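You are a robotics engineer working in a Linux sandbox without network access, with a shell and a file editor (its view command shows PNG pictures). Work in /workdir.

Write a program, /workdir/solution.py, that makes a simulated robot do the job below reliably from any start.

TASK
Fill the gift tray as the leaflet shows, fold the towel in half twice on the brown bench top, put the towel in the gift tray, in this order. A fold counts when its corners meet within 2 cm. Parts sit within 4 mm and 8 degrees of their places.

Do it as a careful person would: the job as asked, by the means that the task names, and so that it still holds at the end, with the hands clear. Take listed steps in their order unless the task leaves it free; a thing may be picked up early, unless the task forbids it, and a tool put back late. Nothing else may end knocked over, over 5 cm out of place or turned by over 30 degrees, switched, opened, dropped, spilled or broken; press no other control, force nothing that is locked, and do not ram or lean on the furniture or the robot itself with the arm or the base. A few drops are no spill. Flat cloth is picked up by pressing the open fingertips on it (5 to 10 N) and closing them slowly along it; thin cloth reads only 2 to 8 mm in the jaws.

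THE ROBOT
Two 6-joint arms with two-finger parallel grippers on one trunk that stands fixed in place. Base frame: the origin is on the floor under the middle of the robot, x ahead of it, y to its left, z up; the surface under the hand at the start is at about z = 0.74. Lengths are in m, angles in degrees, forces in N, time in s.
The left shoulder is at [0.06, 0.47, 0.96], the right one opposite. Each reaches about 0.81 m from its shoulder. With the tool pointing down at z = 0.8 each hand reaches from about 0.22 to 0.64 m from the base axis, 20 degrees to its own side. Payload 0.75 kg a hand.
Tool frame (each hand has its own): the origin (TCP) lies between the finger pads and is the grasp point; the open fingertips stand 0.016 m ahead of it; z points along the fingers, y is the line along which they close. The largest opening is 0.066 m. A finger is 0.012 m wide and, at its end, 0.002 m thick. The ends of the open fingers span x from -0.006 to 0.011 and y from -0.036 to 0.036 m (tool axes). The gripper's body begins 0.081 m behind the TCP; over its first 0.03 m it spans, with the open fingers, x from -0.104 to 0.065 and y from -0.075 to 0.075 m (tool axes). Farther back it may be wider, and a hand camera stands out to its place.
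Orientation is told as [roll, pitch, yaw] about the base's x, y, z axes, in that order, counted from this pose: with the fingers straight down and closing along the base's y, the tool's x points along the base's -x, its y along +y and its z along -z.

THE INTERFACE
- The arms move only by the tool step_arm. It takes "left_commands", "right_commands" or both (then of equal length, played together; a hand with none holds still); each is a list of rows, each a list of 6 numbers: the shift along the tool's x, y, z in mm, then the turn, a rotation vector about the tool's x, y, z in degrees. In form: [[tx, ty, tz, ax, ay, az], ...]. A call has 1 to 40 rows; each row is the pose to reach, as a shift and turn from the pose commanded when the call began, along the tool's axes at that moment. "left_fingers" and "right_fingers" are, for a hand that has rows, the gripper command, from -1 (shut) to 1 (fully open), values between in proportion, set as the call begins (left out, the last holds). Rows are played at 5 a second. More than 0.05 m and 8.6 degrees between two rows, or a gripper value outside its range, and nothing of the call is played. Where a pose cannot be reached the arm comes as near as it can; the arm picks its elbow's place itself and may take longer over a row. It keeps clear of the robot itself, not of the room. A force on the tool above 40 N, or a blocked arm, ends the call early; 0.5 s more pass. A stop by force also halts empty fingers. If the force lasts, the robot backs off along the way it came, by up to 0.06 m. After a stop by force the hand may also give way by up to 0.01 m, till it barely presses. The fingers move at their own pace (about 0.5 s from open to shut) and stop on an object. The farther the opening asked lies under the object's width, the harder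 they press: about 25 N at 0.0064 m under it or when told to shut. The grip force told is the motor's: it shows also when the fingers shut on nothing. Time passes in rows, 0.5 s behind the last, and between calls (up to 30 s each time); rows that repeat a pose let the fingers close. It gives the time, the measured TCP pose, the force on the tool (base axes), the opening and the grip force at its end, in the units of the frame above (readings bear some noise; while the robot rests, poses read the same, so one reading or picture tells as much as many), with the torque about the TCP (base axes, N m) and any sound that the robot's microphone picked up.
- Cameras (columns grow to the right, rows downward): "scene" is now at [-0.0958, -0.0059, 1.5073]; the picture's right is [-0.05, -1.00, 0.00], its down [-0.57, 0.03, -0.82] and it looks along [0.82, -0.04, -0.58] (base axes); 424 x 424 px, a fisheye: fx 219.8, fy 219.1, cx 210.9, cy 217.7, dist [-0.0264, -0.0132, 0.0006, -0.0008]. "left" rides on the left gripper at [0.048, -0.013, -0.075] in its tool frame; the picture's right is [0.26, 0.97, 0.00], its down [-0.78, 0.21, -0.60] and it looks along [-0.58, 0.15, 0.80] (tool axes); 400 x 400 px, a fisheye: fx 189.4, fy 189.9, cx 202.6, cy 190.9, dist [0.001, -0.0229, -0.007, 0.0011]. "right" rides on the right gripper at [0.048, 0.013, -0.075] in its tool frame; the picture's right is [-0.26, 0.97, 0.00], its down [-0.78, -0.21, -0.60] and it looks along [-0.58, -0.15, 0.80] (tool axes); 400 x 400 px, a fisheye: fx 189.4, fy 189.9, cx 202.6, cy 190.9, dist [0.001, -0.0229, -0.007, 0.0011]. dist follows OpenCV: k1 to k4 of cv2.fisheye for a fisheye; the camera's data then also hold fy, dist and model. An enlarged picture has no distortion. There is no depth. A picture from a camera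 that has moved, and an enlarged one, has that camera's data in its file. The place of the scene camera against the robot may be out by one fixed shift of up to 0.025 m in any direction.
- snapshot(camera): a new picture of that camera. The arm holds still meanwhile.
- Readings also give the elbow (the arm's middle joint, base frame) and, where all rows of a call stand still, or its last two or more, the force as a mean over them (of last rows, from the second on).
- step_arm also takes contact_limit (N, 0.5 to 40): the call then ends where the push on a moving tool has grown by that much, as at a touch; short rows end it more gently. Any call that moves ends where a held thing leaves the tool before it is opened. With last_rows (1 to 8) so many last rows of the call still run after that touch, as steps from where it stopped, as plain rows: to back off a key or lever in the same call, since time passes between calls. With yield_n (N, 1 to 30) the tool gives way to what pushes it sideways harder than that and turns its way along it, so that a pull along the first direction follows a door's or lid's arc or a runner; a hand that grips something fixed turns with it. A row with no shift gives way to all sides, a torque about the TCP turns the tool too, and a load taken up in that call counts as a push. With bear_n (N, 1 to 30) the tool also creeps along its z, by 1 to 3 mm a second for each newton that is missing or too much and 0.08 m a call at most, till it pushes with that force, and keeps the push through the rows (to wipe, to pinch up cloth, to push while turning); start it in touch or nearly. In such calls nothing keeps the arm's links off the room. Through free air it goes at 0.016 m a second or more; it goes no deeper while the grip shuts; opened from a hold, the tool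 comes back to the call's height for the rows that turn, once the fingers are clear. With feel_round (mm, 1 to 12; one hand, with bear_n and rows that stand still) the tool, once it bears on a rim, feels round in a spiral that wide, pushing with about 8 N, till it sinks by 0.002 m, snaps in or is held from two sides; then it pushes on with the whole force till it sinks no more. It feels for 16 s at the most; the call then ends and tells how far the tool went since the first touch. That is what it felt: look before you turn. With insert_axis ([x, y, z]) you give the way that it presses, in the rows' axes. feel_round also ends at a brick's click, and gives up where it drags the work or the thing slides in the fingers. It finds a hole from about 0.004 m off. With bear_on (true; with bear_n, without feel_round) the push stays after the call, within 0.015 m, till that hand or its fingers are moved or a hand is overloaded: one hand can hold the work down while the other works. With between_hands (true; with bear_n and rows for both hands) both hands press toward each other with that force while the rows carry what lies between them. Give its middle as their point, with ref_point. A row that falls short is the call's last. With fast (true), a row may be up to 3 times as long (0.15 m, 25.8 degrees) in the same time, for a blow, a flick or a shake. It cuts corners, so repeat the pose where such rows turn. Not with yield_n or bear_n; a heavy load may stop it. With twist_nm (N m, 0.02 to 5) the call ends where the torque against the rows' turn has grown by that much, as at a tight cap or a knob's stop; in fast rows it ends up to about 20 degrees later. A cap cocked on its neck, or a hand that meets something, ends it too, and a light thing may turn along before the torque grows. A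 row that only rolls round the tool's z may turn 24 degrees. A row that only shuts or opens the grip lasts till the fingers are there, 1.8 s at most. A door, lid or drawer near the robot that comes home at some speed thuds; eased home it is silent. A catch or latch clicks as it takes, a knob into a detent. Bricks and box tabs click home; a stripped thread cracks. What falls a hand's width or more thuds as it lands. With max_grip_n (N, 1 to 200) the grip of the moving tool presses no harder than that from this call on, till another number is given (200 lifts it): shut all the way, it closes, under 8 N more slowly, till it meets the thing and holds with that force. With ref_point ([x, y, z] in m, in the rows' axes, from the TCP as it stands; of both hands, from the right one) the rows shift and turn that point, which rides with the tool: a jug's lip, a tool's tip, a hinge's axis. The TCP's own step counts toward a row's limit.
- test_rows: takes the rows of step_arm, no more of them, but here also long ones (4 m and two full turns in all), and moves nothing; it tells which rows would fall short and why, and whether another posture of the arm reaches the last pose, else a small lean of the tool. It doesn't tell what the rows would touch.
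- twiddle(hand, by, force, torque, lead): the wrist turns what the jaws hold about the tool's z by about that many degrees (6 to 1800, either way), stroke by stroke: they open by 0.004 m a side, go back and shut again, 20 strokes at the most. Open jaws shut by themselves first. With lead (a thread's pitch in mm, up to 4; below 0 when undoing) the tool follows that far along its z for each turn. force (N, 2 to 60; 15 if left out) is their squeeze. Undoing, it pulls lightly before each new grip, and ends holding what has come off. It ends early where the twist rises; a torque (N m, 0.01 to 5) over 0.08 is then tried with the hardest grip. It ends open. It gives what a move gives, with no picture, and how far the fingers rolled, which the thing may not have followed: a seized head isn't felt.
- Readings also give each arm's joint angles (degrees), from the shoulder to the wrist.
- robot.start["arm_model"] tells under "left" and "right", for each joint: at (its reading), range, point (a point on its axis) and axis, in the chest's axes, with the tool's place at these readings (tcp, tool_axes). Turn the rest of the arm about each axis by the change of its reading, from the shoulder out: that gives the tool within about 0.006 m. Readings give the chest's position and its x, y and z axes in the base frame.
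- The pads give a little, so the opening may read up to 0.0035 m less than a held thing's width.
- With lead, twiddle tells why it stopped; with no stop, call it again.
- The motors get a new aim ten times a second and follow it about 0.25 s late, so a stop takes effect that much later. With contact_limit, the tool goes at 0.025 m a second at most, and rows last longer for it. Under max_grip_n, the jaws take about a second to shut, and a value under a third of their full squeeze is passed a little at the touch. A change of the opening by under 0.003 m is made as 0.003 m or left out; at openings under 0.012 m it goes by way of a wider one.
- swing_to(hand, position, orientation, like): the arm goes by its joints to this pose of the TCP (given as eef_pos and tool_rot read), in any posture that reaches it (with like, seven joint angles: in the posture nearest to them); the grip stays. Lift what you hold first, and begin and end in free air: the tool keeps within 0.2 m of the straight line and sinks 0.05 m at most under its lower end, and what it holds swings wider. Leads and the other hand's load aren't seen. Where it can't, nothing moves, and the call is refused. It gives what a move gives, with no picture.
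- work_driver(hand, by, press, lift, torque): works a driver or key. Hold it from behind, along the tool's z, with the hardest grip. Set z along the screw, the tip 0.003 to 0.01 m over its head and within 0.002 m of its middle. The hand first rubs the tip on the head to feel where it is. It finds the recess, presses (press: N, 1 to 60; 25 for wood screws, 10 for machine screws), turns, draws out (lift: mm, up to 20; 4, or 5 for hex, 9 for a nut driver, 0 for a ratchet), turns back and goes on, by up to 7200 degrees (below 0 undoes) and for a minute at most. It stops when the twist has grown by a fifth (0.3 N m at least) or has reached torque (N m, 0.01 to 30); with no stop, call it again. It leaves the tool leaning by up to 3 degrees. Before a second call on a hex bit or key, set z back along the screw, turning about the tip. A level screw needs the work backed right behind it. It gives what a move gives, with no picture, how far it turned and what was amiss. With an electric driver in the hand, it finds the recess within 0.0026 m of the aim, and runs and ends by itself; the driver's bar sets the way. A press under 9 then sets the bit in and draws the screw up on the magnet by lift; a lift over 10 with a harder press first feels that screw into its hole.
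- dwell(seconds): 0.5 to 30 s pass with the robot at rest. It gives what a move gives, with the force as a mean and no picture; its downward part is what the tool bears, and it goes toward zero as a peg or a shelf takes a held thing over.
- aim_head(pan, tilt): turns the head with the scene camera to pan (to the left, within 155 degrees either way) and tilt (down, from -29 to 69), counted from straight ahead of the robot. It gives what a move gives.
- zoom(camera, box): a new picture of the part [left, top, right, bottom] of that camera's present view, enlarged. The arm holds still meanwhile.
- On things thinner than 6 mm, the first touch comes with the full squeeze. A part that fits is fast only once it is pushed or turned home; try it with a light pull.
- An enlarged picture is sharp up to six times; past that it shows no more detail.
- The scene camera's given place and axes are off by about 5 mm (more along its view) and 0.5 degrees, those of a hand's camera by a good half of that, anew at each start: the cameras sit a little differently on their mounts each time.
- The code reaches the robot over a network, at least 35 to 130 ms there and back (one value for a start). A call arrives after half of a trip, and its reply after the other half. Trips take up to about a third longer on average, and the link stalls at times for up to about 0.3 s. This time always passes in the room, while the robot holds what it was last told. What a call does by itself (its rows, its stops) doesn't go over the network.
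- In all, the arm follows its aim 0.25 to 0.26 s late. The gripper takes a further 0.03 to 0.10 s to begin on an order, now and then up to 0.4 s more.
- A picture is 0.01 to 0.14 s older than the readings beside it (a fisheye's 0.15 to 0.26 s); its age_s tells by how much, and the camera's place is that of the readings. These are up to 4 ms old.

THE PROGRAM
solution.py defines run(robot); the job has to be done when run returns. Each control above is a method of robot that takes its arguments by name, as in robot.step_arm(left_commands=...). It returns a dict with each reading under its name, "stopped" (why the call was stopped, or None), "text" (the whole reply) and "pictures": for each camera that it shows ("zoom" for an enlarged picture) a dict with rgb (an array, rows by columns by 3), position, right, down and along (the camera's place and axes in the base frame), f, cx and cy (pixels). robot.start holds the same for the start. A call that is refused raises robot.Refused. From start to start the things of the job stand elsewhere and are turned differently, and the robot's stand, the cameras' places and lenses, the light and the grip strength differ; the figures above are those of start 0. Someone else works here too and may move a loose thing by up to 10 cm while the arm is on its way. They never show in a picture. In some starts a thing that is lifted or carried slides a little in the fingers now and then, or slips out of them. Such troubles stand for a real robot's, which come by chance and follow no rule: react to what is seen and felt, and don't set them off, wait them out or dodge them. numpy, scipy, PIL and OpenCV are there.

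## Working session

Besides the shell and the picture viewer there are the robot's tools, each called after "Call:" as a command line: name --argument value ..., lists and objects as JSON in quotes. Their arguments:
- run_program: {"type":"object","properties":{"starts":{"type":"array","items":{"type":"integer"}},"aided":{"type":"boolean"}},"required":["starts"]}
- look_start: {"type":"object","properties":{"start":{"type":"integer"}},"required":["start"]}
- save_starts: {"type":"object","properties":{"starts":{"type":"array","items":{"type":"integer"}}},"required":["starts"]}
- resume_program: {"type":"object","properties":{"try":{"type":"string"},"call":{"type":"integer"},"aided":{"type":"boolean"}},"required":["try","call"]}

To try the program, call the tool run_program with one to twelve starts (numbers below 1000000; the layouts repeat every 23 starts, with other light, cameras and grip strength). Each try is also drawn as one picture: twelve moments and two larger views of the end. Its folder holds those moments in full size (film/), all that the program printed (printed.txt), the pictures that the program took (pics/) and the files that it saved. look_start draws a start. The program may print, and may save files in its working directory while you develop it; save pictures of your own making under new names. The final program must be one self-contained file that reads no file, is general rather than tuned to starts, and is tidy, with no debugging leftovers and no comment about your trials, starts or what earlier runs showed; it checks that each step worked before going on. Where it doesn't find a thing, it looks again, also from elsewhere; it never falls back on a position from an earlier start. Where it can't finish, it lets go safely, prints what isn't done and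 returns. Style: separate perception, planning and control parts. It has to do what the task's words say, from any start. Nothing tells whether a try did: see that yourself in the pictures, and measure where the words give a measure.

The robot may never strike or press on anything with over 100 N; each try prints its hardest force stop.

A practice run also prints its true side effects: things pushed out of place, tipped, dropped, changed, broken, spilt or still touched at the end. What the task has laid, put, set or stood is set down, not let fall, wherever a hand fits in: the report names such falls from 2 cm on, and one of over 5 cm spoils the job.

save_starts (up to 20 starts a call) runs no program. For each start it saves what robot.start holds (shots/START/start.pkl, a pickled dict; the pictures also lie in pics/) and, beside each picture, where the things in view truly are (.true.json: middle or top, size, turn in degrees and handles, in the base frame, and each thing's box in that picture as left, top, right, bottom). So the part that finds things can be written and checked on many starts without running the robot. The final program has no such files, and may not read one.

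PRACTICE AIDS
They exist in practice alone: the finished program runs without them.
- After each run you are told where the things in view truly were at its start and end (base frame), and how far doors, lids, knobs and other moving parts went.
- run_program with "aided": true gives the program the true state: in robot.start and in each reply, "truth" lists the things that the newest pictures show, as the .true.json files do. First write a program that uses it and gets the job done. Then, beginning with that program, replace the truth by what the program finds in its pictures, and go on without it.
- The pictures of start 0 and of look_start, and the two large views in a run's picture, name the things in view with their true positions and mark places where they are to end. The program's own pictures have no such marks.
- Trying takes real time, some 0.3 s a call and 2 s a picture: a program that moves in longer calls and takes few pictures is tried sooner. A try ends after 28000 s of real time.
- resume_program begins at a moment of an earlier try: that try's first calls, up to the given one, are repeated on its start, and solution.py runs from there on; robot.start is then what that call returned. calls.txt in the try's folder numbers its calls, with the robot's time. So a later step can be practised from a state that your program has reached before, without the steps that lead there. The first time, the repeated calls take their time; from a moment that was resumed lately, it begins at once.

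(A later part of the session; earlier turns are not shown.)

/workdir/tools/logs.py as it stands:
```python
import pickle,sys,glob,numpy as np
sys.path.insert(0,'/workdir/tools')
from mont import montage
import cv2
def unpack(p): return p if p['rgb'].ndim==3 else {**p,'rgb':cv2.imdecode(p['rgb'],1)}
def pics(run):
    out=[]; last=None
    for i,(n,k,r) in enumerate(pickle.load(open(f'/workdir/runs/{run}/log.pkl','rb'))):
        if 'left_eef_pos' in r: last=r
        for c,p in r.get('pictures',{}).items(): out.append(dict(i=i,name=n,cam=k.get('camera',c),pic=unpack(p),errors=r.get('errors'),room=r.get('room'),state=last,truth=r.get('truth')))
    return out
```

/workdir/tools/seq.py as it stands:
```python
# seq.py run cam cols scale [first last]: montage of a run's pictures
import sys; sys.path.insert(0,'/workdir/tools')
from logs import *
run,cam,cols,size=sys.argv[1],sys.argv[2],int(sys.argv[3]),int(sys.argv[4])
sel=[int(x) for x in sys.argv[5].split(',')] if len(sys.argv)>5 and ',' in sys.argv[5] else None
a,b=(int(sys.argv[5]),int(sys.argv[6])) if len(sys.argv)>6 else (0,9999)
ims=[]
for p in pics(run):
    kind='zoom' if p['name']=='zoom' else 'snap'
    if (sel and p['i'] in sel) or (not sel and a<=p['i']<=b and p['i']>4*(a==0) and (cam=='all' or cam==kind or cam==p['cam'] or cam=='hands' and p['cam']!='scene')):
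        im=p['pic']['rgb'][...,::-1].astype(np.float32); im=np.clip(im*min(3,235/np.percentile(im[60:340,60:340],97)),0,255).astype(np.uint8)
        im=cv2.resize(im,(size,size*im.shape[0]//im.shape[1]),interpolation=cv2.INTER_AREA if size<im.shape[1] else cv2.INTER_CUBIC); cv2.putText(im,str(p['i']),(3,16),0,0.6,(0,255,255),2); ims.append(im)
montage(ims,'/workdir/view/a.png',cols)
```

Call:
run_program --starts '[9,11,14,15,20,22,1,6,16,10,13,21]' --aided true

```text
start 9: the program ran to its end; ended at 446 s after 240 calls; force stops 0; side effects: gift rinse is still touched; gift rinse does not stay where it was left; picture: runs/078_start9/film.png
truly, at the start (base frame, m): gift tray middle [0.452, -0.403, 0.76], turned -96.0 degrees; hair mask jar middle [0.475, -0.152, 0.765], turned -27.0 degrees; shampoo bar box middle [0.639, -0.148, 0.775], turned -19.0 degrees; hair oil bottle middle [0.375, -0.085, 0.785], turned -126.0 degrees; hair tie box middle [0.277, -0.152, 0.78], turned -11.0 degrees; hair mist bottle middle [0.529, -0.218, 0.789], turned -63.0 degrees; conditioner bottle middle [0.615, -0.063, 0.799], turned 174.0 degrees; towel middle [0.361, 0.162, 0.758], its own corners [[0.245, 0.245, 0.743], [0.364, 0.182, 0.743], [0.526, 0.079, 0.743], [0.287, 0.011, 0.743]], 36% lying open; brown bench top top [0.605, -0.08, 0.74], turned -90.0 degrees; gift tray top [0.449, -0.436, 0.744], turned -96.0 degrees
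truly, at the end (base frame, m): gift tray middle [0.45, -0.404, 0.76], turned -95.0 degrees; hair mask jar middle [0.336, -0.306, 0.769], turned -63.0 degrees; shampoo bar box middle [0.392, -0.312, 0.779], turned -95.0 degrees; hair oil bottle middle [0.441, -0.315, 0.789], turned 178.0 degrees; hair tie box middle [0.487, -0.32, 0.784], turned 85.0 degrees; hair mist bottle middle [0.533, -0.323, 0.793], turned -84.0 degrees; conditioner bottle middle [0.585, -0.327, 0.876], turned -152.0 degrees; towel middle [0.361, 0.162, 0.758], its own corners [[0.245, 0.245, 0.743], [0.364, 0.182, 0.743], [0.526, 0.079, 0.743], [0.287, 0.011, 0.743]], 36% lying open; brown bench top top [0.605, -0.08, 0.74], turned -90.0 degrees; gift tray top [0.447, -0.437, 0.744], turned -95.0 degrees; gift set leaflet middle [0.835, -0.369, 0.873], turned -82.0 degrees
Setback: the gift tray is not where it was.
Setback: the gift tray is not where it was.
Setback: the gift tray is not where it was.
Setback: the gift tray is not where it was.
Setback: the gift tray is not where it was.
Setback: the gift tray is not where it was.
Setback: the gift tray is not where it was.
Setback: the gift tray is not where it was.
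Setback: the gift tray is not where it was.
Setback: the gift tray is not where it was.
Setback: the gift tray is not where it was.
Traceback (most recent call last): | line 2933, in run | line 2783, in run | line 2415, in run | line 2294, in persist | <run_path>.Defeat: the gift tray is not where it was

start 11: the program ran to its end; ended at 785 s after 368 calls; force stops 0; side effects: none; picture: runs/078_start11/film.png
truly, at the start (base frame, m): gift tray middle [0.489, -0.276, 0.76], turned -159.0 degrees; hair mask jar middle [0.309, -0.003, 0.765], turned -157.0 degrees; shampoo bar box middle [0.361, 0.098, 0.775], turned 6.0 degrees; hair oil bottle middle [0.692, 0.11, 0.785], turned -28.0 degrees; hair tie box middle [0.559, 0.016, 0.78], turned 94.0 degrees; hair mist bottle middle [0.582, 0.088, 0.789], turned -115.0 degrees; conditioner bottle middle [0.481, -0.038, 0.799], turned 172.0 degrees; towel middle [0.417, 0.367, 0.758], its own corners [[0.304, 0.456, 0.743], [0.422, 0.387, 0.743], [0.578, 0.286, 0.743], [0.34, 0.218, 0.743]], 37% lying open; brown bench top top [0.605, 0.12, 0.74], turned -90.0 degrees; gift tray top [0.458, -0.288, 0.744], turned -159.0 degrees
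truly, at the end (base frame, m): gift tray middle [0.489, -0.276, 0.76], turned -159.0 degrees; hair mask jar middle [0.528, -0.13, 0.769], turned 149.0 degrees; shampoo bar box middle [0.549, -0.183, 0.779], turned 21.0 degrees; hair oil bottle middle [0.565, -0.227, 0.789], turned -69.0 degrees; hair tie box middle [0.582, -0.271, 0.784], turned 22.0 degrees; hair mist bottle middle [0.599, -0.313, 0.793], turned 151.0 degrees; conditioner bottle middle [0.618, -0.362, 0.803], turned 89.0 degrees; towel middle [0.422, -0.307, 0.768], its own corners [[0.543, -0.372, 0.767], [0.413, -0.277, 0.746], [0.551, -0.381, 0.747], [0.557, -0.371, 0.758]], 27% lying open; brown bench top top [0.605, 0.12, 0.74], turned -90.0 degrees; gift tray top [0.458, -0.288, 0.744], turned -159.0 degrees; sun fluid box middle [0.535, -0.72, 0.789], turned -75.0 degrees; wide lock lid middle [0.45, -0.795, 0.757], turned -99.0 degrees; tall security case middle [0.555, -0.81, 0.783], turned -78.0 degrees

start 14: the program ran to its end; ended at 642 s after 292 calls; force stops 0; side effects: none; picture: runs/078_start14/film.png
truly, at the start (base frame, m): gift tray middle [0.463, -0.398, 0.76], turned 24.0 degrees; hair mask jar middle [0.307, 0.005, 0.765], turned 178.0 degrees; shampoo bar box middle [0.531, -0.09, 0.775], turned 143.0 degrees; hair oil bottle middle [0.371, -0.071, 0.785], turned 84.0 degrees; hair tie box middle [0.295, -0.141, 0.78], turned 119.0 degrees; hair mist bottle middle [0.603, -0.102, 0.789], turned -75.0 degrees; conditioner bottle middle [0.412, -0.147, 0.799], turned -168.0 degrees; towel middle [0.396, 0.221, 0.757], its own corners [[0.3, 0.32, 0.765], [0.404, 0.242, 0.743], [0.547, 0.107, 0.743], [0.299, 0.088, 0.743]], 36% lying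 open; brown bench top top [0.605, -0.03, 0.74], turned -90.0 degrees; gift tray top [0.493, -0.384, 0.744], turned 24.0 degrees; gift set leaflet middle [0.804, -0.4, 0.873], turned -89.0 degrees
truly, at the end (base frame, m): gift tray middle [0.462, -0.398, 0.76], turned 24.0 degrees; hair mask jar middle [0.432, -0.545, 0.769], turned -173.0 degrees; shampoo bar box middle [0.409, -0.493, 0.779], turned 24.0 degrees; hair oil bottle middle [0.389, -0.45, 0.789], turned -42.0 degrees; hair tie box middle [0.369, -0.407, 0.784], turned 24.0 degrees; hair mist bottle middle [0.351, -0.365, 0.793], turned -141.0 degrees; conditioner bottle middle [0.329, -0.319, 0.803], turned -129.0 degrees; towel middle [0.469, -0.384, 0.762], its own corners [[0.569, -0.475, 0.764], [0.511, -0.356, 0.746], [0.583, -0.472, 0.747], [0.589, -0.467, 0.751]], 24% lying open; brown bench top top [0.605, -0.03, 0.74], turned -90.0 degrees; gift tray top [0.492, -0.384, 0.744], turned 24.0 degrees

start 15: the program ran to its end; ended at 623 s after 295 calls; force stops 0; side effects: none; picture: runs/078_start15/film.png
truly, at the start (base frame, m): gift tray middle [0.436, -0.301, 0.76], turned -88.0 degrees; hair mask jar middle [0.316, -0.009, 0.765], turned -15.0 degrees; shampoo bar box middle [0.448, 0.063, 0.775], turned 68.0 degrees; hair oil bottle middle [0.275, 0.09, 0.785], turned 10.0 degrees; hair tie box middle [0.338, -0.131, 0.78], turned 54.0 degrees; hair mist bottle middle [0.47, -0.078, 0.789], turned -114.0 degrees; conditioner bottle middle [0.549, -0.01, 0.799], turned 73.0 degrees; towel middle [0.413, 0.318, 0.758], its own corners [[0.296, 0.407, 0.743], [0.415, 0.34, 0.743], [0.577, 0.243, 0.743], [0.338, 0.172, 0.743]], 35% lying open; brown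 bench top top [0.555, 0.07, 0.74], turned -90.0 degrees; gift tray top [0.437, -0.334, 0.744], turned -88.0 degrees; gift set leaflet middle [0.757, -0.28, 0.873], turned -82.0 degrees
truly, at the end (base frame, m): gift tray middle [0.436, -0.301, 0.76], turned -88.0 degrees; hair mask jar middle [0.311, -0.217, 0.769], turned -17.0 degrees; shampoo bar box middle [0.367, -0.215, 0.779], turned 92.0 degrees; hair oil bottle middle [0.416, -0.213, 0.789], turned -68.0 degrees; hair tie box middle [0.462, -0.212, 0.784], turned 91.0 degrees; hair mist bottle middle [0.508, -0.209, 0.793], turned -138.0 degrees; conditioner bottle middle [0.56, -0.208, 0.803], turned 30.0 degrees; towel middle [0.452, -0.35, 0.761], its own corners [[0.539, -0.266, 0.777], [0.496, -0.262, 0.747], [0.559, -0.273, 0.747], [0.548, -0.257, 0.751]], 25% lying open; brown bench top top [0.555, 0.07, 0.74], turned -90.0 degrees; gift tray top [0.438, -0.334, 0.744], turned -88.0 degrees; sun fluid box middle [0.485, -0.77, 0.789], turned -75.0 degrees; wide lock lid middle [0.4, -0.845, 0.757], turned -99.0 degrees; tall security case middle [0.505, -0.86, 0.783], turned -78.0 degrees

start 20: the program ran to its end; ended at 547 s after 257 calls; force stops 0; side effects: none; picture: runs/078_start20/film.png
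truly, at the start (base frame, m): gift tray middle [0.485, -0.315, 0.76], turned 26.0 degrees; hair mask jar middle [0.472, 0.07, 0.765], turned 142.0 degrees; shampoo bar box middle [0.437, -0.03, 0.775], turned 24.0 degrees; hair oil bottle middle [0.506, 0.001, 0.785], turned 87.0 degrees; hair tie box middle [0.548, 0.073, 0.78], turned 179.0 degrees; hair mist bottle middle [0.575, -0.073, 0.789], turned -70.0 degrees; conditioner bottle middle [0.342, -0.053, 0.799], turned -50.0 degrees; towel middle [0.514, 0.318, 0.758], its own corners [[0.397, 0.395, 0.743], [0.52, 0.338, 0.743], [0.685, 0.253, 0.743], [0.453, 0.162, 0.743]], 37% lying open; brown bench top top [0.655, 0.07, 0.74], turned -90.0 degrees; gift tray top [0.514, -0.3, 0.744], turned 26.0 degrees
truly, at the end (base frame, m): gift tray middle [0.486, -0.314, 0.76], turned 26.0 degrees; hair mask jar middle [0.461, -0.462, 0.769], turned -178.0 degrees; shampoo bar box middle [0.436, -0.41, 0.779], turned 26.0 degrees; hair oil bottle middle [0.414, -0.368, 0.789], turned -21.0 degrees; hair tie box middle [0.394, -0.326, 0.784], turned 27.0 degrees; hair mist bottle middle [0.374, -0.285, 0.793], turned -118.0 degrees; conditioner bottle middle [0.353, -0.238, 0.803], turned -23.0 degrees; towel middle [0.47, 0.093, 0.747], its own corners [[0.327, 0.09, 0.743], [0.552, -0.034, 0.743], [0.545, -0.053, 0.769], [0.322, 0.054, 0.752]], 47% lying open; brown bench top top [0.655, 0.07, 0.74], turned -90.0 degrees; gift tray top [0.516, -0.299, 0.744], turned 26.0 degrees; sun fluid box middle [0.585, -0.77, 0.789], turned -75.0 degrees; wide lock lid middle [0.5, -0.845, 0.757], turned -99.0 degrees
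Traceback (most recent call last): | line 2933, in run | line 2784, in run | line 2736, in run | line 2290, in persist | line 2765, in work | <run_path>.Defeat: odd shape

start 22: the program ran to its end; ended at 664 s after 327 calls; force stops 0; side effects: none; picture: runs/078_start22/film.png
truly, at the start (base frame, m): gift tray middle [0.471, -0.349, 0.76], turned -103.0 degrees; hair mask jar middle [0.31, -0.019, 0.765], turned -104.0 degrees; shampoo bar box middle [0.379, -0.129, 0.775], turned -69.0 degrees; hair oil bottle middle [0.526, 0.0, 0.785], turned 9.0 degrees; hair tie box middle [0.539, -0.081, 0.78], turned 126.0 degrees; hair mist bottle middle [0.478, -0.066, 0.789], turned -104.0 degrees; conditioner bottle middle [0.598, 0.023, 0.799], turned 34.0 degrees; towel middle [0.367, 0.244, 0.758], its own corners [[0.248, 0.324, 0.743], [0.369, 0.264, 0.743], [0.53, 0.169, 0.743], [0.297, 0.093, 0.743]], 36% lying open; brown bench top top [0.605, 0.02, 0.74], turned -90.0 degrees; gift tray top [0.464, -0.381, 0.744], turned -103.0 degrees
truly, at the end (base frame, m): gift tray middle [0.472, -0.35, 0.76], turned -103.0 degrees; hair mask jar middle [0.372, -0.236, 0.769], turned -118.0 degrees; shampoo bar box middle [0.426, -0.249, 0.779], turned -103.0 degrees; hair oil bottle middle [0.473, -0.259, 0.789], turned -48.0 degrees; hair tie box middle [0.52, -0.27, 0.784], turned -103.0 degrees; hair mist bottle middle [0.564, -0.281, 0.793], turned -148.0 degrees; conditioner bottle middle [0.616, -0.292, 0.803], turned -54.0 degrees; towel middle [0.484, 0.036, 0.752], its own corners [[0.45, -0.097, 0.755], [0.521, -0.093, 0.743], [0.525, -0.076, 0.749], [0.486, -0.093, 0.749]], 30% lying open; brown bench top top [0.605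, 0.02, 0.74], turned -90.0 degrees; gift tray top [0.464, -0.382, 0.744], turned -103.0 degrees; sun fluid box middle [0.535, -0.82, 0.789], turned -75.0 degrees; wide lock lid middle [0.45, -0.895, 0.757], turned -99.0 degrees
Setback: the gift tray is not where it was.
Traceback (most recent call last): | line 2933, in run | line 2784, in run | line 2736, in run | line 2290, in persist | line 2765, in work | <run_path>.Defeat: odd shape

start 1: the program ran to its end; ended at 683 s after 329 calls; force stops 0; side effects: none; picture: runs/078_start1/film.png
truly, at the start (base frame, m): gift tray middle [0.532, -0.267, 0.76], turned -95.0 degrees; hair mask jar middle [0.364, 0.114, 0.765], turned 147.0 degrees; shampoo bar box middle [0.431, 0.013, 0.775], turned 162.0 degrees; hair oil bottle middle [0.644, 0.155, 0.785], turned 2.0 degrees; hair tie box middle [0.48, 0.089, 0.78], turned -3.0 degrees; hair mist bottle middle [0.636, -0.016, 0.789], turned -88.0 degrees; conditioner bottle middle [0.606, 0.064, 0.799], turned 85.0 degrees; towel middle [0.485, 0.382, 0.758], its own corners [[0.395, 0.468, 0.775], [0.488, 0.401, 0.743], [0.653, 0.297, 0.743], [0.413, 0.232, 0.743]], 36% lying open; brown bench top top [0.655, 0.12, 0.74], turned -90.0 degrees; gift tray top [0.529, -0.3, 0.744], turned -95.0 degrees
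truly, at the end (base frame, m): gift tray middle [0.531, -0.268, 0.76], turned -95.0 degrees; hair mask jar middle [0.418, -0.169, 0.769], turned 36.0 degrees; shampoo bar box middle [0.475, -0.174, 0.779], turned 85.0 degrees; hair oil bottle middle [0.522, -0.178, 0.789], turned -63.0 degrees; hair tie box middle [0.568, -0.184, 0.784], turned -95.0 degrees; hair mist bottle middle [0.614, -0.187, 0.793], turned 177.0 degrees; conditioner bottle middle [0.666, -0.192, 0.803], turned 64.0 degrees; towel middle [0.386, 0.238, 0.746], its own corners [[0.352, 0.482, 0.743], [0.442, 0.35, 0.743], [0.465, -0.013, 0.743], [0.256, 0.026, 0.682]], 75% lying open; brown bench top top [0.655, 0.12, 0.74], turned -90.0 degrees; gift tray top [0.528, -0.301, 0.744], turned -95.0 degrees; gift set leaflet middle [0.881, -0.102, 0.873], turned -82.0 degrees
Setback: the conditioner bottle is not where it was.
Setback: the conditioner bottle is not where it was.
Setback: the conditioner bottle is not where it was.
Setback: the arm did not get there.
Setback: the arm did not get there.
Setback: the arm did not get there.
Setback: the arm did not get there.
Setback: the arm did not get there.
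Setback: the arm did not get there.
Setback: the arm did not get there.
Traceback (most recent call last): | line 2933, in run | line 2784, in run | line 2736, in run | line 2294, in persist | <run_path>.Defeat: the arm did not get there

start 6: the program ran to its end; ended at 468 s after 223 calls; force stops 0; side effects: none; picture: runs/078_start6/film.png
truly, at the start (base frame, m): gift tray middle [0.453, -0.351, 0.76], turned 79.0 degrees; hair mask jar middle [0.401, 0.001, 0.765], turned 70.0 degrees; shampoo bar box middle [0.292, -0.13, 0.775], turned -47.0 degrees; hair oil bottle middle [0.462, -0.153, 0.785], turned -167.0 degrees; hair tie box middle [0.515, -0.036, 0.78], turned -120.0 degrees; hair mist bottle middle [0.6, -0.008, 0.789], turned -84.0 degrees; conditioner bottle middle [0.616, -0.088, 0.799], turned 164.0 degrees; towel middle [0.375, 0.266, 0.759], its own corners [[0.261, 0.33, 0.767], [0.369, 0.286, 0.743], [0.527, 0.227, 0.743], [0.339, 0.105, 0.743]], 34% lying open; brown bench top top [0.605, 0.02, 0.74], turned -90.0 degrees; gift tray top [0.46, -0.319, 0.744], turned 79.0 degrees
truly, at the end (base frame, m): gift tray middle [0.453, -0.351, 0.76], turned 78.0 degrees; hair mask jar middle [0.555, -0.462, 0.769], turned 57.0 degrees; shampoo bar box middle [0.499, -0.45, 0.779], turned -102.0 degrees; hair oil bottle middle [0.452, -0.442, 0.789], turned 136.0 degrees; hair tie box middle [0.406, -0.432, 0.784], turned -101.0 degrees; hair mist bottle middle [0.362, -0.423, 0.793], turned 175.0 degrees; conditioner bottle middle [0.31, -0.413, 0.803], turned 63.0 degrees; towel middle [0.407, 0.073, 0.747], its own corners [[0.303, 0.183, 0.743], [0.311, -0.071, 0.743], [0.313, -0.074, 0.747], [0.291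, 0.174, 0.755]], 49% lying open; brown bench top top [0.605, 0.02, 0.74], turned -90.0 degrees; gift tray top [0.459, -0.319, 0.744], turned 78.0 degrees; sun fluid box middle [0.535, -0.82, 0.789], turned -75.0 degrees; wide lock lid middle [0.45, -0.895, 0.757], turned -99.0 degrees
Setback: the hair mask jar is not where it was.
Traceback (most recent call last): | line 2933, in run | line 2784, in run | line 2736, in run | line 2290, in persist | line 2765, in work | <run_path>.Defeat: odd shape

start 16: the program ran to its end; ended at 667 s after 320 calls; force stops 0; side effects: none; picture: runs/078_start16/film.png
truly, at the start (base frame, m): gift tray middle [0.48, -0.325, 0.76], turned -73.0 degrees; hair mask jar middle [0.41, 0.019, 0.765], turned -107.0 degrees; shampoo bar box middle [0.578, -0.01, 0.775], turned -3.0 degrees; hair oil bottle middle [0.384, -0.063, 0.785], turned 105.0 degrees; hair tie box middle [0.329, -0.043, 0.78], turned 116.0 degrees; hair mist bottle middle [0.617, -0.078, 0.789], turned -120.0 degrees; conditioner bottle middle [0.457, -0.075, 0.799], turned 110.0 degrees; towel middle [0.479, 0.275, 0.758], its own corners [[0.35, 0.345, 0.743], [0.478, 0.296, 0.743], [0.623, 0.212, 0.743], [0.414, 0.121, 0.743]], 36% lying open; brown bench top top [0.605, 0.02, 0.74], turned -90.0 degrees; gift tray top [0.49, -0.356, 0.744], turned -73.0 degrees
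truly, at the end (base frame, m): gift tray middle [0.489, -0.317, 0.76], turned -71.0 degrees; hair mask jar middle [0.344, -0.274, 0.769], turned 151.0 degrees; shampoo bar box middle [0.399, -0.256, 0.779], turned 110.0 degrees; hair oil bottle middle [0.443, -0.24, 0.789], turned 124.0 degrees; hair tie box middle [0.488, -0.225, 0.784], turned 110.0 degrees; hair mist bottle middle [0.531, -0.208, 0.793], turned -146.0 degrees; conditioner bottle middle [0.58, -0.192, 0.803], turned 100.0 degrees; towel middle [0.494, -0.377, 0.765], its own corners [[0.575, -0.268, 0.771], [0.472, -0.354, 0.746], [0.574, -0.266, 0.747], [0.586, -0.261, 0.753]], 25% lying open; brown bench top top [0.605, 0.02, 0.74], turned -90.0 degrees; gift tray top [0.5, -0.348, 0.744], turned -71.0 degrees; sun fluid box middle [0.535, -0.82, 0.789], turned -75.0 degrees; wide lock lid middle [0.45, -0.895, 0.757], turned -99.0 degrees

start 10: the program ran to its end; ended at 698 s after 319 calls; force stops 0; side effects: none; picture: runs/078_start10/film.png
truly, at the start (base frame, m): gift tray middle [0.477, -0.346, 0.76], turned -5.0 degrees; hair mask jar middle [0.304, -0.05, 0.765], turned -170.0 degrees; shampoo bar box middle [0.471, 0.057, 0.775], turned 73.0 degrees; hair oil bottle middle [0.421, -0.09, 0.785], turned -14.0 degrees; hair tie box middle [0.526, -0.119, 0.78], turned -69.0 degrees; hair mist bottle middle [0.498, -0.022, 0.789], turned -75.0 degrees; conditioner bottle middle [0.603, -0.1, 0.799], turned 2.0 degrees; towel middle [0.377, 0.276, 0.758], its own corners [[0.275, 0.381, 0.743], [0.384, 0.295, 0.743], [0.523, 0.168, 0.743], [0.274, 0.146, 0.743]], 37% lying open; brown bench top top [0.605, 0.02, 0.74], turned -90.0 degrees; gift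 tray top [0.51, -0.348, 0.744], turned -5.0 degrees
truly, at the end (base frame, m): gift tray middle [0.477, -0.346, 0.76], turned -5.0 degrees; hair mask jar middle [0.379, -0.46, 0.769], turned 171.0 degrees; shampoo bar box middle [0.384, -0.403, 0.779], turned -5.0 degrees; hair oil bottle middle [0.388, -0.356, 0.789], turned 12.0 degrees; hair tie box middle [0.391, -0.31, 0.784], turned 175.0 degrees; hair mist bottle middle [0.395, -0.265, 0.793], turned -50.0 degrees; conditioner bottle middle [0.4, -0.211, 0.803], turned 43.0 degrees; towel middle [0.522, -0.341, 0.757], its own corners [[0.454, -0.25, 0.765], [0.472, -0.232, 0.747], [0.455, -0.226, 0.747], [0.452, -0.228, 0.755]], 27% lying open; brown bench top top [0.605, 0.02, 0.74], turned -90.0 degrees; gift tray top [0.51, -0.349, 0.744], turned -5.0 degrees; sun fluid box middle [0.535, -0.82, 0.789], turned -75.0 degrees; wide lock lid middle [0.45, -0.895, 0.757], turned -99.0 degrees

start 13: the program ran to its end; ended at 173 s after 78 calls; force stops 0; side effects: gift rinse is still touched; picture: runs/078_start13/film.png
truly, at the start (base frame, m): gift tray middle [0.556, -0.271, 0.76], turned -116.0 degrees; hair mask jar middle [0.316, 0.121, 0.765], turned -97.0 degrees; shampoo bar box middle [0.485, 0.02, 0.775], turned 104.0 degrees; hair oil bottle middle [0.356, 0.015, 0.785], turned 72.0 degrees; hair tie box middle [0.312, -0.162, 0.78], turned 166.0 degrees; hair mist bottle middle [0.585, 0.054, 0.789], turned -65.0 degrees; conditioner bottle middle [0.658, 0.116, 0.799], turned -68.0 degrees; towel middle [0.538, 0.317, 0.759], its own corners [[0.465, 0.442, 0.743], [0.545, 0.336, 0.743], [0.659, 0.185, 0.743], [0.413, 0.217, 0.743]], 34% lying open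; brown bench top top [0.655, 0.07, 0.74], turned -90.0 degrees; gift tray top [0.541, -0.3, 0.744], turned -116.0 degrees
truly, at the end (base frame, m): gift tray middle [0.556, -0.271, 0.76], turned -116.0 degrees; hair mask jar middle [0.316, 0.121, 0.765], turned -97.0 degrees; shampoo bar box middle [0.485, 0.02, 0.775], turned 104.0 degrees; hair oil bottle middle [0.386, 0.068, 0.756], turned 151.0 degrees; hair tie box middle [0.312, -0.162, 0.78], turned 166.0 degrees; hair mist bottle middle [0.366, -0.087, 0.789], turned -81.0 degrees; conditioner bottle middle [0.377, 0.622, 0.979], turned -83.0 degrees; towel middle [0.538, 0.317, 0.759], its own corners [[0.465, 0.442, 0.743], [0.545, 0.336, 0.743], [0.659, 0.185, 0.743], [0.413, 0.217, 0.743]], 34% lying open; brown bench top top [0.655, 0.07, 0.74], turned -90.0 degrees; gift tray top [0.541, -0.3, 0.744], turned -116.0 degrees; sun fluid box middle [0.585, -0.77, 0.789], turned -75.0 degrees; wide lock lid middle [0.5, -0.845, 0.757], turned -99.0 degrees
Setback: the conditioner bottle is not in the hand as it was.
Traceback (most recent call last): | line 2933, in run | line 2783, in run | line 2415, in run | line 2289, in persist | line 2441, in recover | <run_path>.Defeat: the hair oil bottle is not to be found

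start 21: the program ran to its end; ended at 785 s after 356 calls; force stops 0; side effects: none; picture: runs/078_start21/film.png
truly, at the start (base frame, m): gift tray middle [0.441, -0.224, 0.76], turned 79.0 degrees; hair mask jar middle [0.492, 0.061, 0.765], turned -29.0 degrees; shampoo bar box middle [0.611, 0.081, 0.775], turned 19.0 degrees; hair oil bottle middle [0.348, -0.002, 0.785], turned 137.0 degrees; hair tie box middle [0.298, 0.061, 0.78], turned 58.0 degrees; hair mist bottle middle [0.596, 0.015, 0.789], turned -58.0 degrees; conditioner bottle middle [0.455, -0.026, 0.799], turned -86.0 degrees; towel middle [0.413, 0.395, 0.757], its own corners [[0.353, 0.523, 0.743], [0.425, 0.412, 0.743], [0.507, 0.255, 0.743], [0.285, 0.289, 0.743]], 36% lying open; brown bench top top [0.605, 0.12, 0.74], turned -90.0 degrees; gift tray top [0.447, -0.192, 0.744], turned 79.0 degrees; gift set leaflet middle [0.796, -0.097, 0.873], turned -98.0 degrees
truly, at the end (base frame, m): gift tray middle [0.436, -0.235, 0.76], turned 81.0 degrees; hair mask jar middle [0.543, -0.341, 0.769], turned 82.0 degrees; shampoo bar box middle [0.486, -0.332, 0.779], turned 81.0 degrees; hair oil bottle middle [0.44, -0.324, 0.789], turned 83.0 degrees; hair tie box middle [0.394, -0.316, 0.784], turned 81.0 degrees; hair mist bottle middle [0.348, -0.309, 0.793], turned -9.0 degrees; conditioner bottle middle [0.297, -0.3, 0.803], turned -109.0 degrees; towel middle [0.488, 0.096, 0.752], its own corners [[0.474, -0.022, 0.774], [0.532, -0.03, 0.743], [0.54, -0.027, 0.748], [0.48, -0.036, 0.743]], 30% lying open; brown bench top top [0.605, 0.12, 0.74], turned -90.0 degrees; gift tray top [0.442, -0.202, 0.744], turned 81.0 degrees; sun fluid box middle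 [0.535, -0.72, 0.789], turned -75.0 degrees; wide lock lid middle [0.45, -0.795, 0.757], turned -99.0 degrees; tall security case middle [0.555, -0.81, 0.783], turned -78.0 degrees
Setback: the arm stopped in row 5 (left hand): the held thing left the tool; the commanded pose is now the measured one.
Traceback (most recent call last): | line 2933, in run | line 2784, in run | line 2736, in run | line 2290, in persist | line 2765, in work | <run_path>.Defeat: odd shape
```

```bash
cd /workdir; for s in 11 14 15 16 10 22 21 20 6; do echo "== $s"; grep -E "STAT|SHAPE|bay|pinched" runs/078_start$s/notes.txt | sed -E 's/^\[([0-9]+) [0-9]+s\]/\1/; s/array//g; s/ +/ /g; s/, /,/g; s/\(\[[^]]*\]\),\(\[/[/' | cut -c1-150; done
```

```text
== 11
250 SHAPE 0 0.0492 ([247.6,257.2,219. ,222.7]),12)
257 pinched left 0.0034
269 pinched right 0.0025
280 STAT land1 7 c2 [341,-40,3] c1 [5,255,3] c3 [22,13,16] c4 [34,236,26] tips [[36,237,20],[20,15,18]] [0.0032,0.0022] gaps [35,25,255,223,243,238]
286 SHAPE 1 0.0644 ([258.8,254.3,261.3,239.8]),7)
287 STAT square 7 c2 [341,-40,3] c1 [6,255,3] c3 [1,3,16] c4 [3,249,8] tips [] [0.0322,0.0323] gaps [7,3,255,247,252,249]
302 SHAPE 1 0.0636 ([258.6,244.8,260.8,241.9]),63)
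303 STAT square 63 c2 [508,-43,3] c1 [3,255,3] c3 [0,1,15] c4 [-1,250,7] tips [] [0.0122,0.0123] gaps [7,1,255,248,254,250]
314 pinched right 0.007
323 pinched left 0.0048
326 STAT nipped 63 c2 [500,-27,3] c1 [32,216,15] c3 [0,1,15] c4 [28,215,23] tips [[224,232,15],[31,212,17]] [0.0045,0.0067] gaps [4,1,218,215,217,217]
330 STAT raised 65 c2 [510,-31,3] c1 [17,138,95] c3 [0,1,15] c4 [14,133,104] tips [[204,130,95],[12,136,96]] [0.0043,0.0064] gaps [6,1,139,133,138,134
332 STAT land2 65 c2 [509,-31,3] c1 [31,28,27] c3 [0,1,15] c4 [24,26,36] tips [[218,34,27],[26,30,26]] [0.0042,0.0064] gaps [7,1,42,34,41,35]
338 SHAPE 2 0.0343 ([138.8,251.4,138.1,246. ]),66)
339 STAT packet 66 c2 [510,-31,3] c1 [12,10,31] c3 [-1,1,12] c4 [0,-3,24] tips [] [0.0322,0.0325] gaps [17,1,16,4,16,3]
351 pinched right 0.0084
354 STAT scooped 66 c2 [517,5,16] c1 [22,1,45] c3 [4,0,26] c4 [-2,-15,42] tips [[13,19,20]] [0.0322,0.0083] gaps [28,4,22,16,17,15]
361 STAT land3 111 c2 [413,-277,6] c1 [-93,-84,32] c3 [-121,-81,30] c4 [-114,-103,33] tips [[-112,-61,17]] [0.0322,0.0069] gaps [28,146,125,23,29,153]
367 SHAPE 2 0.0312 ([117.6,250.9,153.4,224.3]),129)
368 STAT end 111 c2 [413,-277,6] c1 [-136,-87,27] c3 [-147,-91,7] c4 [-140,-100,18] tips [] [0.0322,0.034] gaps [14,173,161,12,12,172]
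368 bay 0.0352
== 14
179 SHAPE 0 0.0478 ([263.3,252.9,176.9,281.8]),-4)
186 pinched left 0.0036
198 pinched right 0.0024
209 STAT land1 6 c2 [339,-75,3] c1 [-1,254,3] c3 [21,14,21] c4 [34,230,30] tips [[38,235,20],[23,13,20]] [0.0028,0.0024] gaps [43,26,254,216,241,232]
215 SHAPE 1 0.0621 ([254.7,242.2,260.6,240.9]),7)
216 STAT square 7 c2 [339,-75,3] c1 [5,254,3] c3 [1,1,11] c4 [6,251,12] tips [] [0.0316,0.032] gaps [4,1,254,250,253,251]
229 SHAPE 1 0.0626 ([263.6,240. ,258.8,238.9]),65)
230 STAT square 65 c2 [501,-83,3] c1 [8,256,3] c3 [2,1,12] c4 [9,253,12] tips [] [0.0116,0.012] gaps [4,2,256,252,255,253]
240 pinched right 0.0068
249 pinched left 0.0044
252 STAT nipped 65 c2 [493,-67,3] c1 [34,218,13] c3 [1,0,12] c4 [29,218,25] tips [[231,232,13],[30,208,11]] [0.004,0.0064] gaps [4,1,220,219,220,220]
256 STAT raised 68 c2 [514,-75,3] c1 [22,144,94] c3 [1,2,12] c4 [21,140,107] tips [[216,129,94],[13,140,93]] [0.004,0.0044] gaps [5,2,146,139,144,141]
258 STAT land2 68 c2 [514,-75,3] c1 [29,28,30] c3 [2,1,12] c4 [22,24,41] tips [[223,43,26],[21,29,26]] [0.004,0.0044] gaps [8,2,40,30,38,32]
264 SHAPE 2 0.0337 ([144.5,243. ,133.2,244.4]),71)
265 STAT packet 71 c2 [514,-75,3] c1 [11,14,23] c3 [1,0,9] c4 [2,-10,16] tips [] [0.032,0.0324] gaps [26,1,18,10,17,10]
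276 pinched right 0.0084
279 STAT scooped 71 c2 [533,-58,3] c1 [15,16,43] c3 [8,11,32] c4 [9,-2,42] tips [[15,28,20]] [0.032,0.008] gaps [19,14,22,13,9,9]
285 STAT land3 114 c2 [511,-357,6] c1 [-97,-14,38] c3 [-111,-19,27] c4 [-114,-33,29] tips [[-106,2,18]] [0.032,0.0076] gaps [25,112,98,14,14,118]
291 SHAPE 2 0.0275 ([121.4,234. ,109.9,281.4]),116)
292 STAT end 114 c2 [511,-356,6] c1 [-132,-4,24] c3 [-135,-18,7] c4 [-133,-26,11] tips [] [0.032,0.0336] gaps [22,137,132,8,14,136]
292 bay -0.005
== 15
177 SHAPE 0 0.0474 ([242.2,248.9,230. ,269.2]),15)
184 pinched left 0.0034
196 pinched right 0.0025
207 STAT land1 4 c2 [343,-55,3] c1 [0,257,3] c3 [22,14,25] c4 [30,237,26] tips [[35,238,20],[21,16,22]] [0.0031,0.0025] gaps [36,26,257,223,243,239]
213 SHAPE 1 0.0641 ([258.1,250.2,263.1,241.6]),6)
214 STAT square 6 c2 [345,-55,3] c1 [4,256,3] c3 [2,3,17] c4 [1,250,8] tips [] [0.0322,0.0325] gaps [7,4,256,247,253,250]
228 SHAPE 1 0.0635 ([258.2,242. ,264.1,241.6]),64)
229 STAT square 64 c2 [529,-65,3] c1 [3,257,3] c3 [1,3,15] c4 [-1,250,8] tips [] [0.0121,0.0124] gaps [7,3,257,248,254,250]
240 pinched right 0.0074
249 pinched left 0.0043
252 STAT nipped 64 c2 [520,-53,3] c1 [31,219,14] c3 [1,2,15] c4 [22,217,29] tips [[228,234,12],[29,215,13]] [0.0043,0.0071] gaps [8,2,221,216,219,218]
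256 STAT raised 65 c2 [531,-58,3] c1 [20,140,94] c3 [2,3,15] c4 [11,134,107] tips [[217,131,95],[16,139,92]] [0.004,0.0071] gaps [11,4,142,131,138,134
258 STAT land2 65 c2 [531,-58,3] c1 [31,30,27] c3 [1,3,14] c4 [17,29,37] tips [[225,36,26],[28,32,25]] [0.004,0.0047] gaps [14,3,43,31,41,34]
264 SHAPE 2 0.0342 ([140.9,244.8,134.5,252.4]),64)
265 STAT packet 64 c2 [531,-58,3] c1 [13,15,30] c3 [0,2,10] c4 [-2,1,21] tips [] [0.0319,0.0325] gaps [20,2,20,2,18,2]
277 pinched right 0.0084
280 STAT scooped 64 c2 [535,-33,5] c1 [27,2,44] c3 [8,-1,29] c4 [12,-9,47] tips [[19,30,14]] [0.0319,0.0081] gaps [18,9,27,8,19,15]
288 STAT land3 -178 c2 [498,-262,7] c1 [1,21,38] c3 [-33,22,33] c4 [-23,-7,36] tips [[-27,45,19]] [0.0319,0.0065] gaps [37,40,21,31,34,24]
294 SHAPE 2 0.0344 ([120.6,235.5,169.3,252.7]),-158)
295 STAT end -178 c2 [496,-262,7] c1 [-43,6,37] c3 [-63,13,7] c4 [-52,-3,11] tips [] [0.0319,0.0338] gaps [13,64,43,19,21,52]
295 bay 0.0323
== 16
202 SHAPE 0 0.0492 ([242.2,248.5,195. ,318.2]),13)
209 pinched left 0.0042
221 pinched right 0.0026
232 STAT land1 5 c2 [328,-65,3] c1 [1,254,3] c3 [23,13,22] c4 [34,233,26] tips [[37,231,19],[24,11,21]] [0.0032,0.0024] gaps [39,27,254,220,242,235]
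238 SHAPE 1 0.0628 ([255.1,245.9,261.5,241.2]),7)
239 STAT square 7 c2 [328,-65,3] c1 [6,254,3] c3 [4,1,16] c4 [7,245,9] tips [] [0.0322,0.0324] gaps [9,4,254,244,253,245]
253 SHAPE 1 0.0632 ([263.7,238.1,262.2,242.2]),63)
254 STAT square 63 c2 [519,-83,3] c1 [4,255,3] c3 [5,-1,13] c4 [4,246,9] tips [] [0.0122,0.0124] gaps [10,5,255,246,256,246]
265 pinched right 0.0062
274 pinched left 0.0048
277 STAT nipped 63 c2 [507,-70,3] c1 [39,214,16] c3 [5,-1,13] c4 [36,214,25] tips [[232,229,12],[38,208,13]] [0.0046,0.0061] gaps [4,5,218,218,218,217
281 STAT raised 66 c2 [525,-77,3] c1 [19,137,96] c3 [4,0,13] c4 [17,132,105] tips [[212,125,94],[16,133,92]] [0.0043,0.0059] gaps [5,4,138,133,138,133
283 STAT land2 66 c2 [527,-78,3] c1 [27,34,30] c3 [4,0,13] c4 [20,35,38] tips [[218,41,26],[25,33,25]] [0.0043,0.0059] gaps [7,4,44,39,41,41]
289 SHAPE 2 0.0339 ([141.4,248.1,135.5,243.4]),68)
290 STAT packet 68 c2 [527,-78,3] c1 [8,11,31] c3 [4,-1,9] c4 [-7,0,22] tips [] [0.0323,0.0319] gaps [18,4,14,10,13,7]
302 pinched right 0.0096
305 STAT scooped 68 c2 [518,-56,3] c1 [23,-5,42] c3 [3,-11,22] c4 [-4,-14,35] tips [[19,23,14]] [0.0323,0.009] gaps [28,11,23,8,20,14]
313 STAT land3 -163 c2 [472,-354,6] c1 [-76,-47,35] c3 [-107,-50,23] c4 [-94,-56,42] tips [[-106,-12,17]] [0.0323,0.0071] gaps [20,118,89,15,31,109]
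319 SHAPE 2 0.0376 ([163.4,236.1,181.1,246.1]),-149)
320 STAT end -163 c2 [472,-354,6] c1 [-124,-52,31] c3 [-123,-54,7] c4 [-136,-55,13] tips [] [0.0323,0.0336] gaps [13,135,134,13,2,147]
320 bay 0.0494
== 10
202 SHAPE 0 0.0489 ([254.8,252. ,193.6,267.4]),-1)
209 pinched left 0.0045
221 pinched right 0.0031
232 STAT land1 9 c2 [337,-92,3] c1 [3,256,3] c3 [24,10,19] c4 [30,229,29] tips [[37,234,20],[24,11,21]] [0.0028,0.0025] gaps [38,26,256,219,246,231]
238 SHAPE 1 0.0639 ([262. ,240.9,258.9,249.4]),9)
239 STAT square 9 c2 [338,-92,3] c1 [2,255,3] c3 [5,-6,7] c4 [1,244,12] tips [] [0.0319,0.0316] gaps [11,8,255,250,261,244]
253 SHAPE 1 0.0646 ([269.7,236.7,262.7,250.3]),65)
254 STAT square 65 c2 [505,-59,3] c1 [4,255,3] c3 [6,-7,7] c4 [2,243,12] tips [] [0.0118,0.0115] gaps [12,9,255,251,263,243]
264 pinched right 0.0073
273 pinched left 0.0064
276 STAT nipped 65 c2 [498,-46,3] c1 [28,219,12] c3 [4,-7,7] c4 [17,216,43] tips [[223,234,16],[27,213,12]] [0.0048,0.007] gaps [12,8,221,223,227,217]
280 STAT raised 66 c2 [505,-48,3] c1 [15,127,94] c3 [5,-7,7] c4 [-6,113,118] tips [[204,123,94],[10,123,94]] [0.0045,0.0067] gaps [25,9,128,121,135,11
282 STAT land2 66 c2 [505,-48,3] c1 [32,24,29] c3 [5,-7,7] c4 [2,23,45] tips [[221,30,26],[26,24,27]] [0.0045,0.0067] gaps [30,8,40,29,41,23]
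288 SHAPE 2 0.0346 ([145.7,251.8,134.6,246.6]),67)
289 STAT packet 67 c2 [505,-49,3] c1 [19,7,28] c3 [2,-8,7] c4 [4,-6,18] tips [] [0.0316,0.0319] gaps [20,8,20,2,22,7]
301 pinched right 0.0104
304 STAT scooped 67 c2 [505,-13,15] c1 [16,-6,42] c3 [-6,-17,34] c4 [-3,-16,42] tips [[12,18,16]] [0.0316,0.0095] gaps [21,18,17,3,24,17]
312 STAT land3 -95 c2 [481,-245,22] c1 [25,-18,20] c3 [4,-21,38] c4 [12,-22,43] tips [[13,18,21]] [0.0316,0.009] gaps [13,21,30,8,21,25]
318 SHAPE 2 0.0319 ([145.2,238.1,139.8,255.3]),-88)
319 STAT end -95 c2 [472,-232,7] c1 [19,-16,25] c3 [-5,-17,7] c4 [-2,-20,15] tips [] [0.0316,0.0336] gaps [22,18,25,4,24,20]
319 bay 0.0084
== 22
240 SHAPE 0 0.048 ([243.3,241.8,200.3,315. ]),10)
247 pinched left 0.0039
259 pinched right 0.003
270 STAT land1 5 c2 [315,-62,2] c1 [9,252,3] c3 [11,13,21] c4 [23,235,24] tips [[29,236,20],[14,14,22]] [0.0035,0.003] gaps [23,17,252,222,239,236]
276 SHAPE 1 0.0615 ([255.7,228. ,259.7,248.4]),9)
277 STAT square 9 c2 [296,-66,3] c1 [36,245,3] c3 [15,-4,24] c4 [19,229,18] tips [] [0.0324,0.0322] gaps [24,16,248,233,251,230]
290 SHAPE 1 0.0626 ([257. ,252.6,260.4,232.7]),64)
291 STAT square 64 c2 [492,-97,3] c1 [36,251,3] c3 [18,-1,9] c4 [22,234,18] tips [] [0.0124,0.0122] gaps [23,18,254,235,253,235]
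302 pinched right 0.0087
311 pinched left 0.0051
314 STAT nipped 64 c2 [488,-80,3] c1 [52,228,16] c3 [17,-1,9] c4 [36,209,21] tips [[228,233,16],[43,211,17]] [0.0046,0.0083] gaps [25,17,234,210,231,2
318 STAT raised 65 c2 [520,-94,3] c1 [20,166,90] c3 [18,3,9] c4 [-3,158,97] tips [[188,152,94],[6,157,94]] [0.0046,0.0069] gaps [24,18,167,157,163,158
320 STAT land2 65 c2 [521,-93,3] c1 [16,69,24] c3 [16,3,9] c4 [-8,73,26] tips [[182,70,25],[0,67,24]] [0.0044,0.0069] gaps [24,16,71,73,66,73]
326 SHAPE 2 0.0364 ([150.8,255.1,138.6,263. ]),67)
327 STAT odd 65 c2 [521,-93,3] c1 [-34,62,15] c3 [17,4,9] c4 [-15,32,9] tips [] [0.0324,0.032] gaps [36,17,71,43,78,35]
== 21
267 SHAPE 0 0.0486 ([245.5,243.2,225.3,207.8]),-10)
274 pinched left 0.0032
287 pinched right 0.0029
298 STAT land1 21 c2 [359,-64,3] c1 [29,252,3] c3 [32,4,30] c4 [37,234,30] tips [[40,236,21],[26,11,20]] [0.0022,0.0023] gaps [20,32,253,230,248,237]
304 SHAPE 1 0.0614 ([265.9,227. ,259.5,237.2]),23)
305 STAT square 23 c2 [358,-64,3] c1 [37,251,3] c3 [0,-7,14] c4 [8,241,15] tips [] [0.0322,0.0322] gaps [30,7,253,248,260,241]
319 SHAPE 1 0.0631 ([269.6,245.7,265.1,230. ]),65)
320 STAT square 65 c2 [500,-29,3] c1 [44,251,3] c3 [3,-5,8] c4 [13,242,15] tips [] [0.0122,0.0123] gaps [32,6,255,248,260,243]
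331 pinched right 0.0061
340 pinched left 0.0046
343 STAT nipped 65 c2 [491,-14,3] c1 [61,231,12] c3 [3,-7,8] c4 [35,211,42] tips [[238,223,13],[51,213,13]] [0.0043,0.0044] gaps [33,8,239,221,245,214
347 STAT raised 65 c2 [530,-29,3] c1 [15,173,89] c3 [6,-6,8] c4 [-6,146,120] tips [[191,155,95],[2,157,91]] [0.0042,0.0038] gaps [35,9,174,152,179,146
349 STAT land2 65 c2 [532,-30,3] c1 [21,70,38] c3 [6,-6,8] c4 [-8,54,51] tips [[188,72,25],[2,68,25]] [0.0043,0.0026] gaps [33,9,73,62,77,55]
355 SHAPE 2 0.0357 ([165.6,239.1,124.6,259.4]),74)
356 STAT odd 65 c2 [532,-30,3] c1 [-17,56,34] c3 [6,-6,8] c4 [-27,45,3] tips [] [0.0322,0.0316] gaps [15,9,59,61,66,52]
== 20
204 SHAPE 0 0.0489 ([242.9,257. ,209. ,238.8]),16)
211 pinched left 0.0035
223 pinched right 0.0025
234 STAT land1 6 c2 [346,-60,3] c1 [13,254,3] c3 [-4,9,22] c4 [12,235,26] tips [[9,234,21],[-6,8,23]] [0.0032,0.0023] gaps [19,9,254,227,246,235]
240 SHAPE 1 0.0585 ([256.8,228.3,256.7,224.7]),8)
241 STAT square 8 c2 [348,-62,3] c1 [19,255,3] c3 [-23,-3,24] c4 [-16,247,13] tips [] [0.0322,0.0324] gaps [36,23,256,250,261,248]
256 SHAPE 1 0.0585 ([259.3,220.4,257.5,225.4]),65)
257 STAT odd 66 c2 [552,-34,3] c1 [22,256,3] c3 [-20,-1,29] c4 [-13,246,12] tips [] [0.0122,0.0122] gaps [36,20,257,247,261,246]
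== 6
186 SHAPE 0 0.044 ([242.6,255.4,163.6,262.6]),17)
193 pinched left 0.0034
205 pinched right 0.0027
216 STAT land1 5 c2 [311,-70,3] c1 [15,252,3] c3 [17,17,18] c4 [32,233,27] tips [[34,235,22],[19,18,20]] [0.0031,0.0027] gaps [25,23,252,217,235,235]
222 SHAPE 1 0.0596 ([257.7,249.4,257.4,215.6]),9)
223 STAT odd 5 c2 [311,-71,3] c1 [15,254,3] c3 [2,-3,7] c4 [3,246,15] tips [] [0.0321,0.0318] gaps [15,4,254,249,257,246]
```

```bash
cd /workdir && grep -vE "sink|calib|sight|find tray" runs/078_start13/notes.txt | tail -22 | cut -c1-170; python3 tools/seq.py 078_start13 all 4 400 56 78
```

```text
[48 117s]    truth-est hair mist bottle [ 2.2 -3.2 -2.1]  tilt 0
[52 124s]   feel 0.003 [ 1.   1.2  2.1 -1.1  0.8  3.8] 5.2 4.2
[53 126s]   feel -0.002 [ 1.1 -0.9  1.9 -6.3 -7.7 -2. ] 8.1 4.2
[54 127s]   feel -0.006 [  2.2  -3.1   1.8 -15.1 -13.    1.8] 7.2 4.2
[54 127s]    true in seat hair mist bottle [   5.9 -326.2   -4. ]  tilt 1
[57 132s] follow hair mist bottle 117 132 [ 2.3 -3.   1.   3.6 -1.4 -0. ]
[57 132s]    truth-est hair mist bottle [ 1.7 -4.   0. ]  tilt 0
[58 132s] PLAN conditioner bottle left False 2.4349 40.0
[60 141s] follow conditioner bottle 154 172 [-0.2  0.3  2.3  0.7 -3.8  0. ]
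[60 141s]    truth-est conditioner bottle [ 2.  -1.3 -2.3]  tilt 0
[65 151s] width 0.039 0.04
[67 153s] held conditioner bottle [(105, 135), (106, 135), (98, 137), (93, 137)] [-0.3  0.2  0.   1.2 -4.  -0.  -0.6]
[67 153s]    truth-est conditioner bottle [ 2.3 -1.4 -3.2]  tilt 1
[69 161s] held conditioner bottle [(7, 109), (5, 115), (6, 113), (8, 130)] [ 0.  -0.2 -0.   0.3  0.  -0.  -2. ]
[69 161s] Setback: the conditioner bottle is not in the hand as it was.
[75 171s] found shampoo bar box 147 149 [483.5  22. ]
[75 171s] found hair mask jar 121 124 [316.2 123.8]
[75 171s] found hair tie box 135 142 [ 310.3 -158.9]
[75 171s] found hair mist bottle 101 133 [365.  -83.9]
[78 171s] seated hair oil bottle 28 76 [-0.4 -0.3 -0.8  2.6 -7.6 -0.1]
[78 171s] Traceback (most recent call last): | line 2933, in run | line 2783, in run | line 2415, in run | line 2289, in persist | line 2441, in recover | <run_path>.Defe
[78 171s] real 170.7763 cpu 17.7295
```

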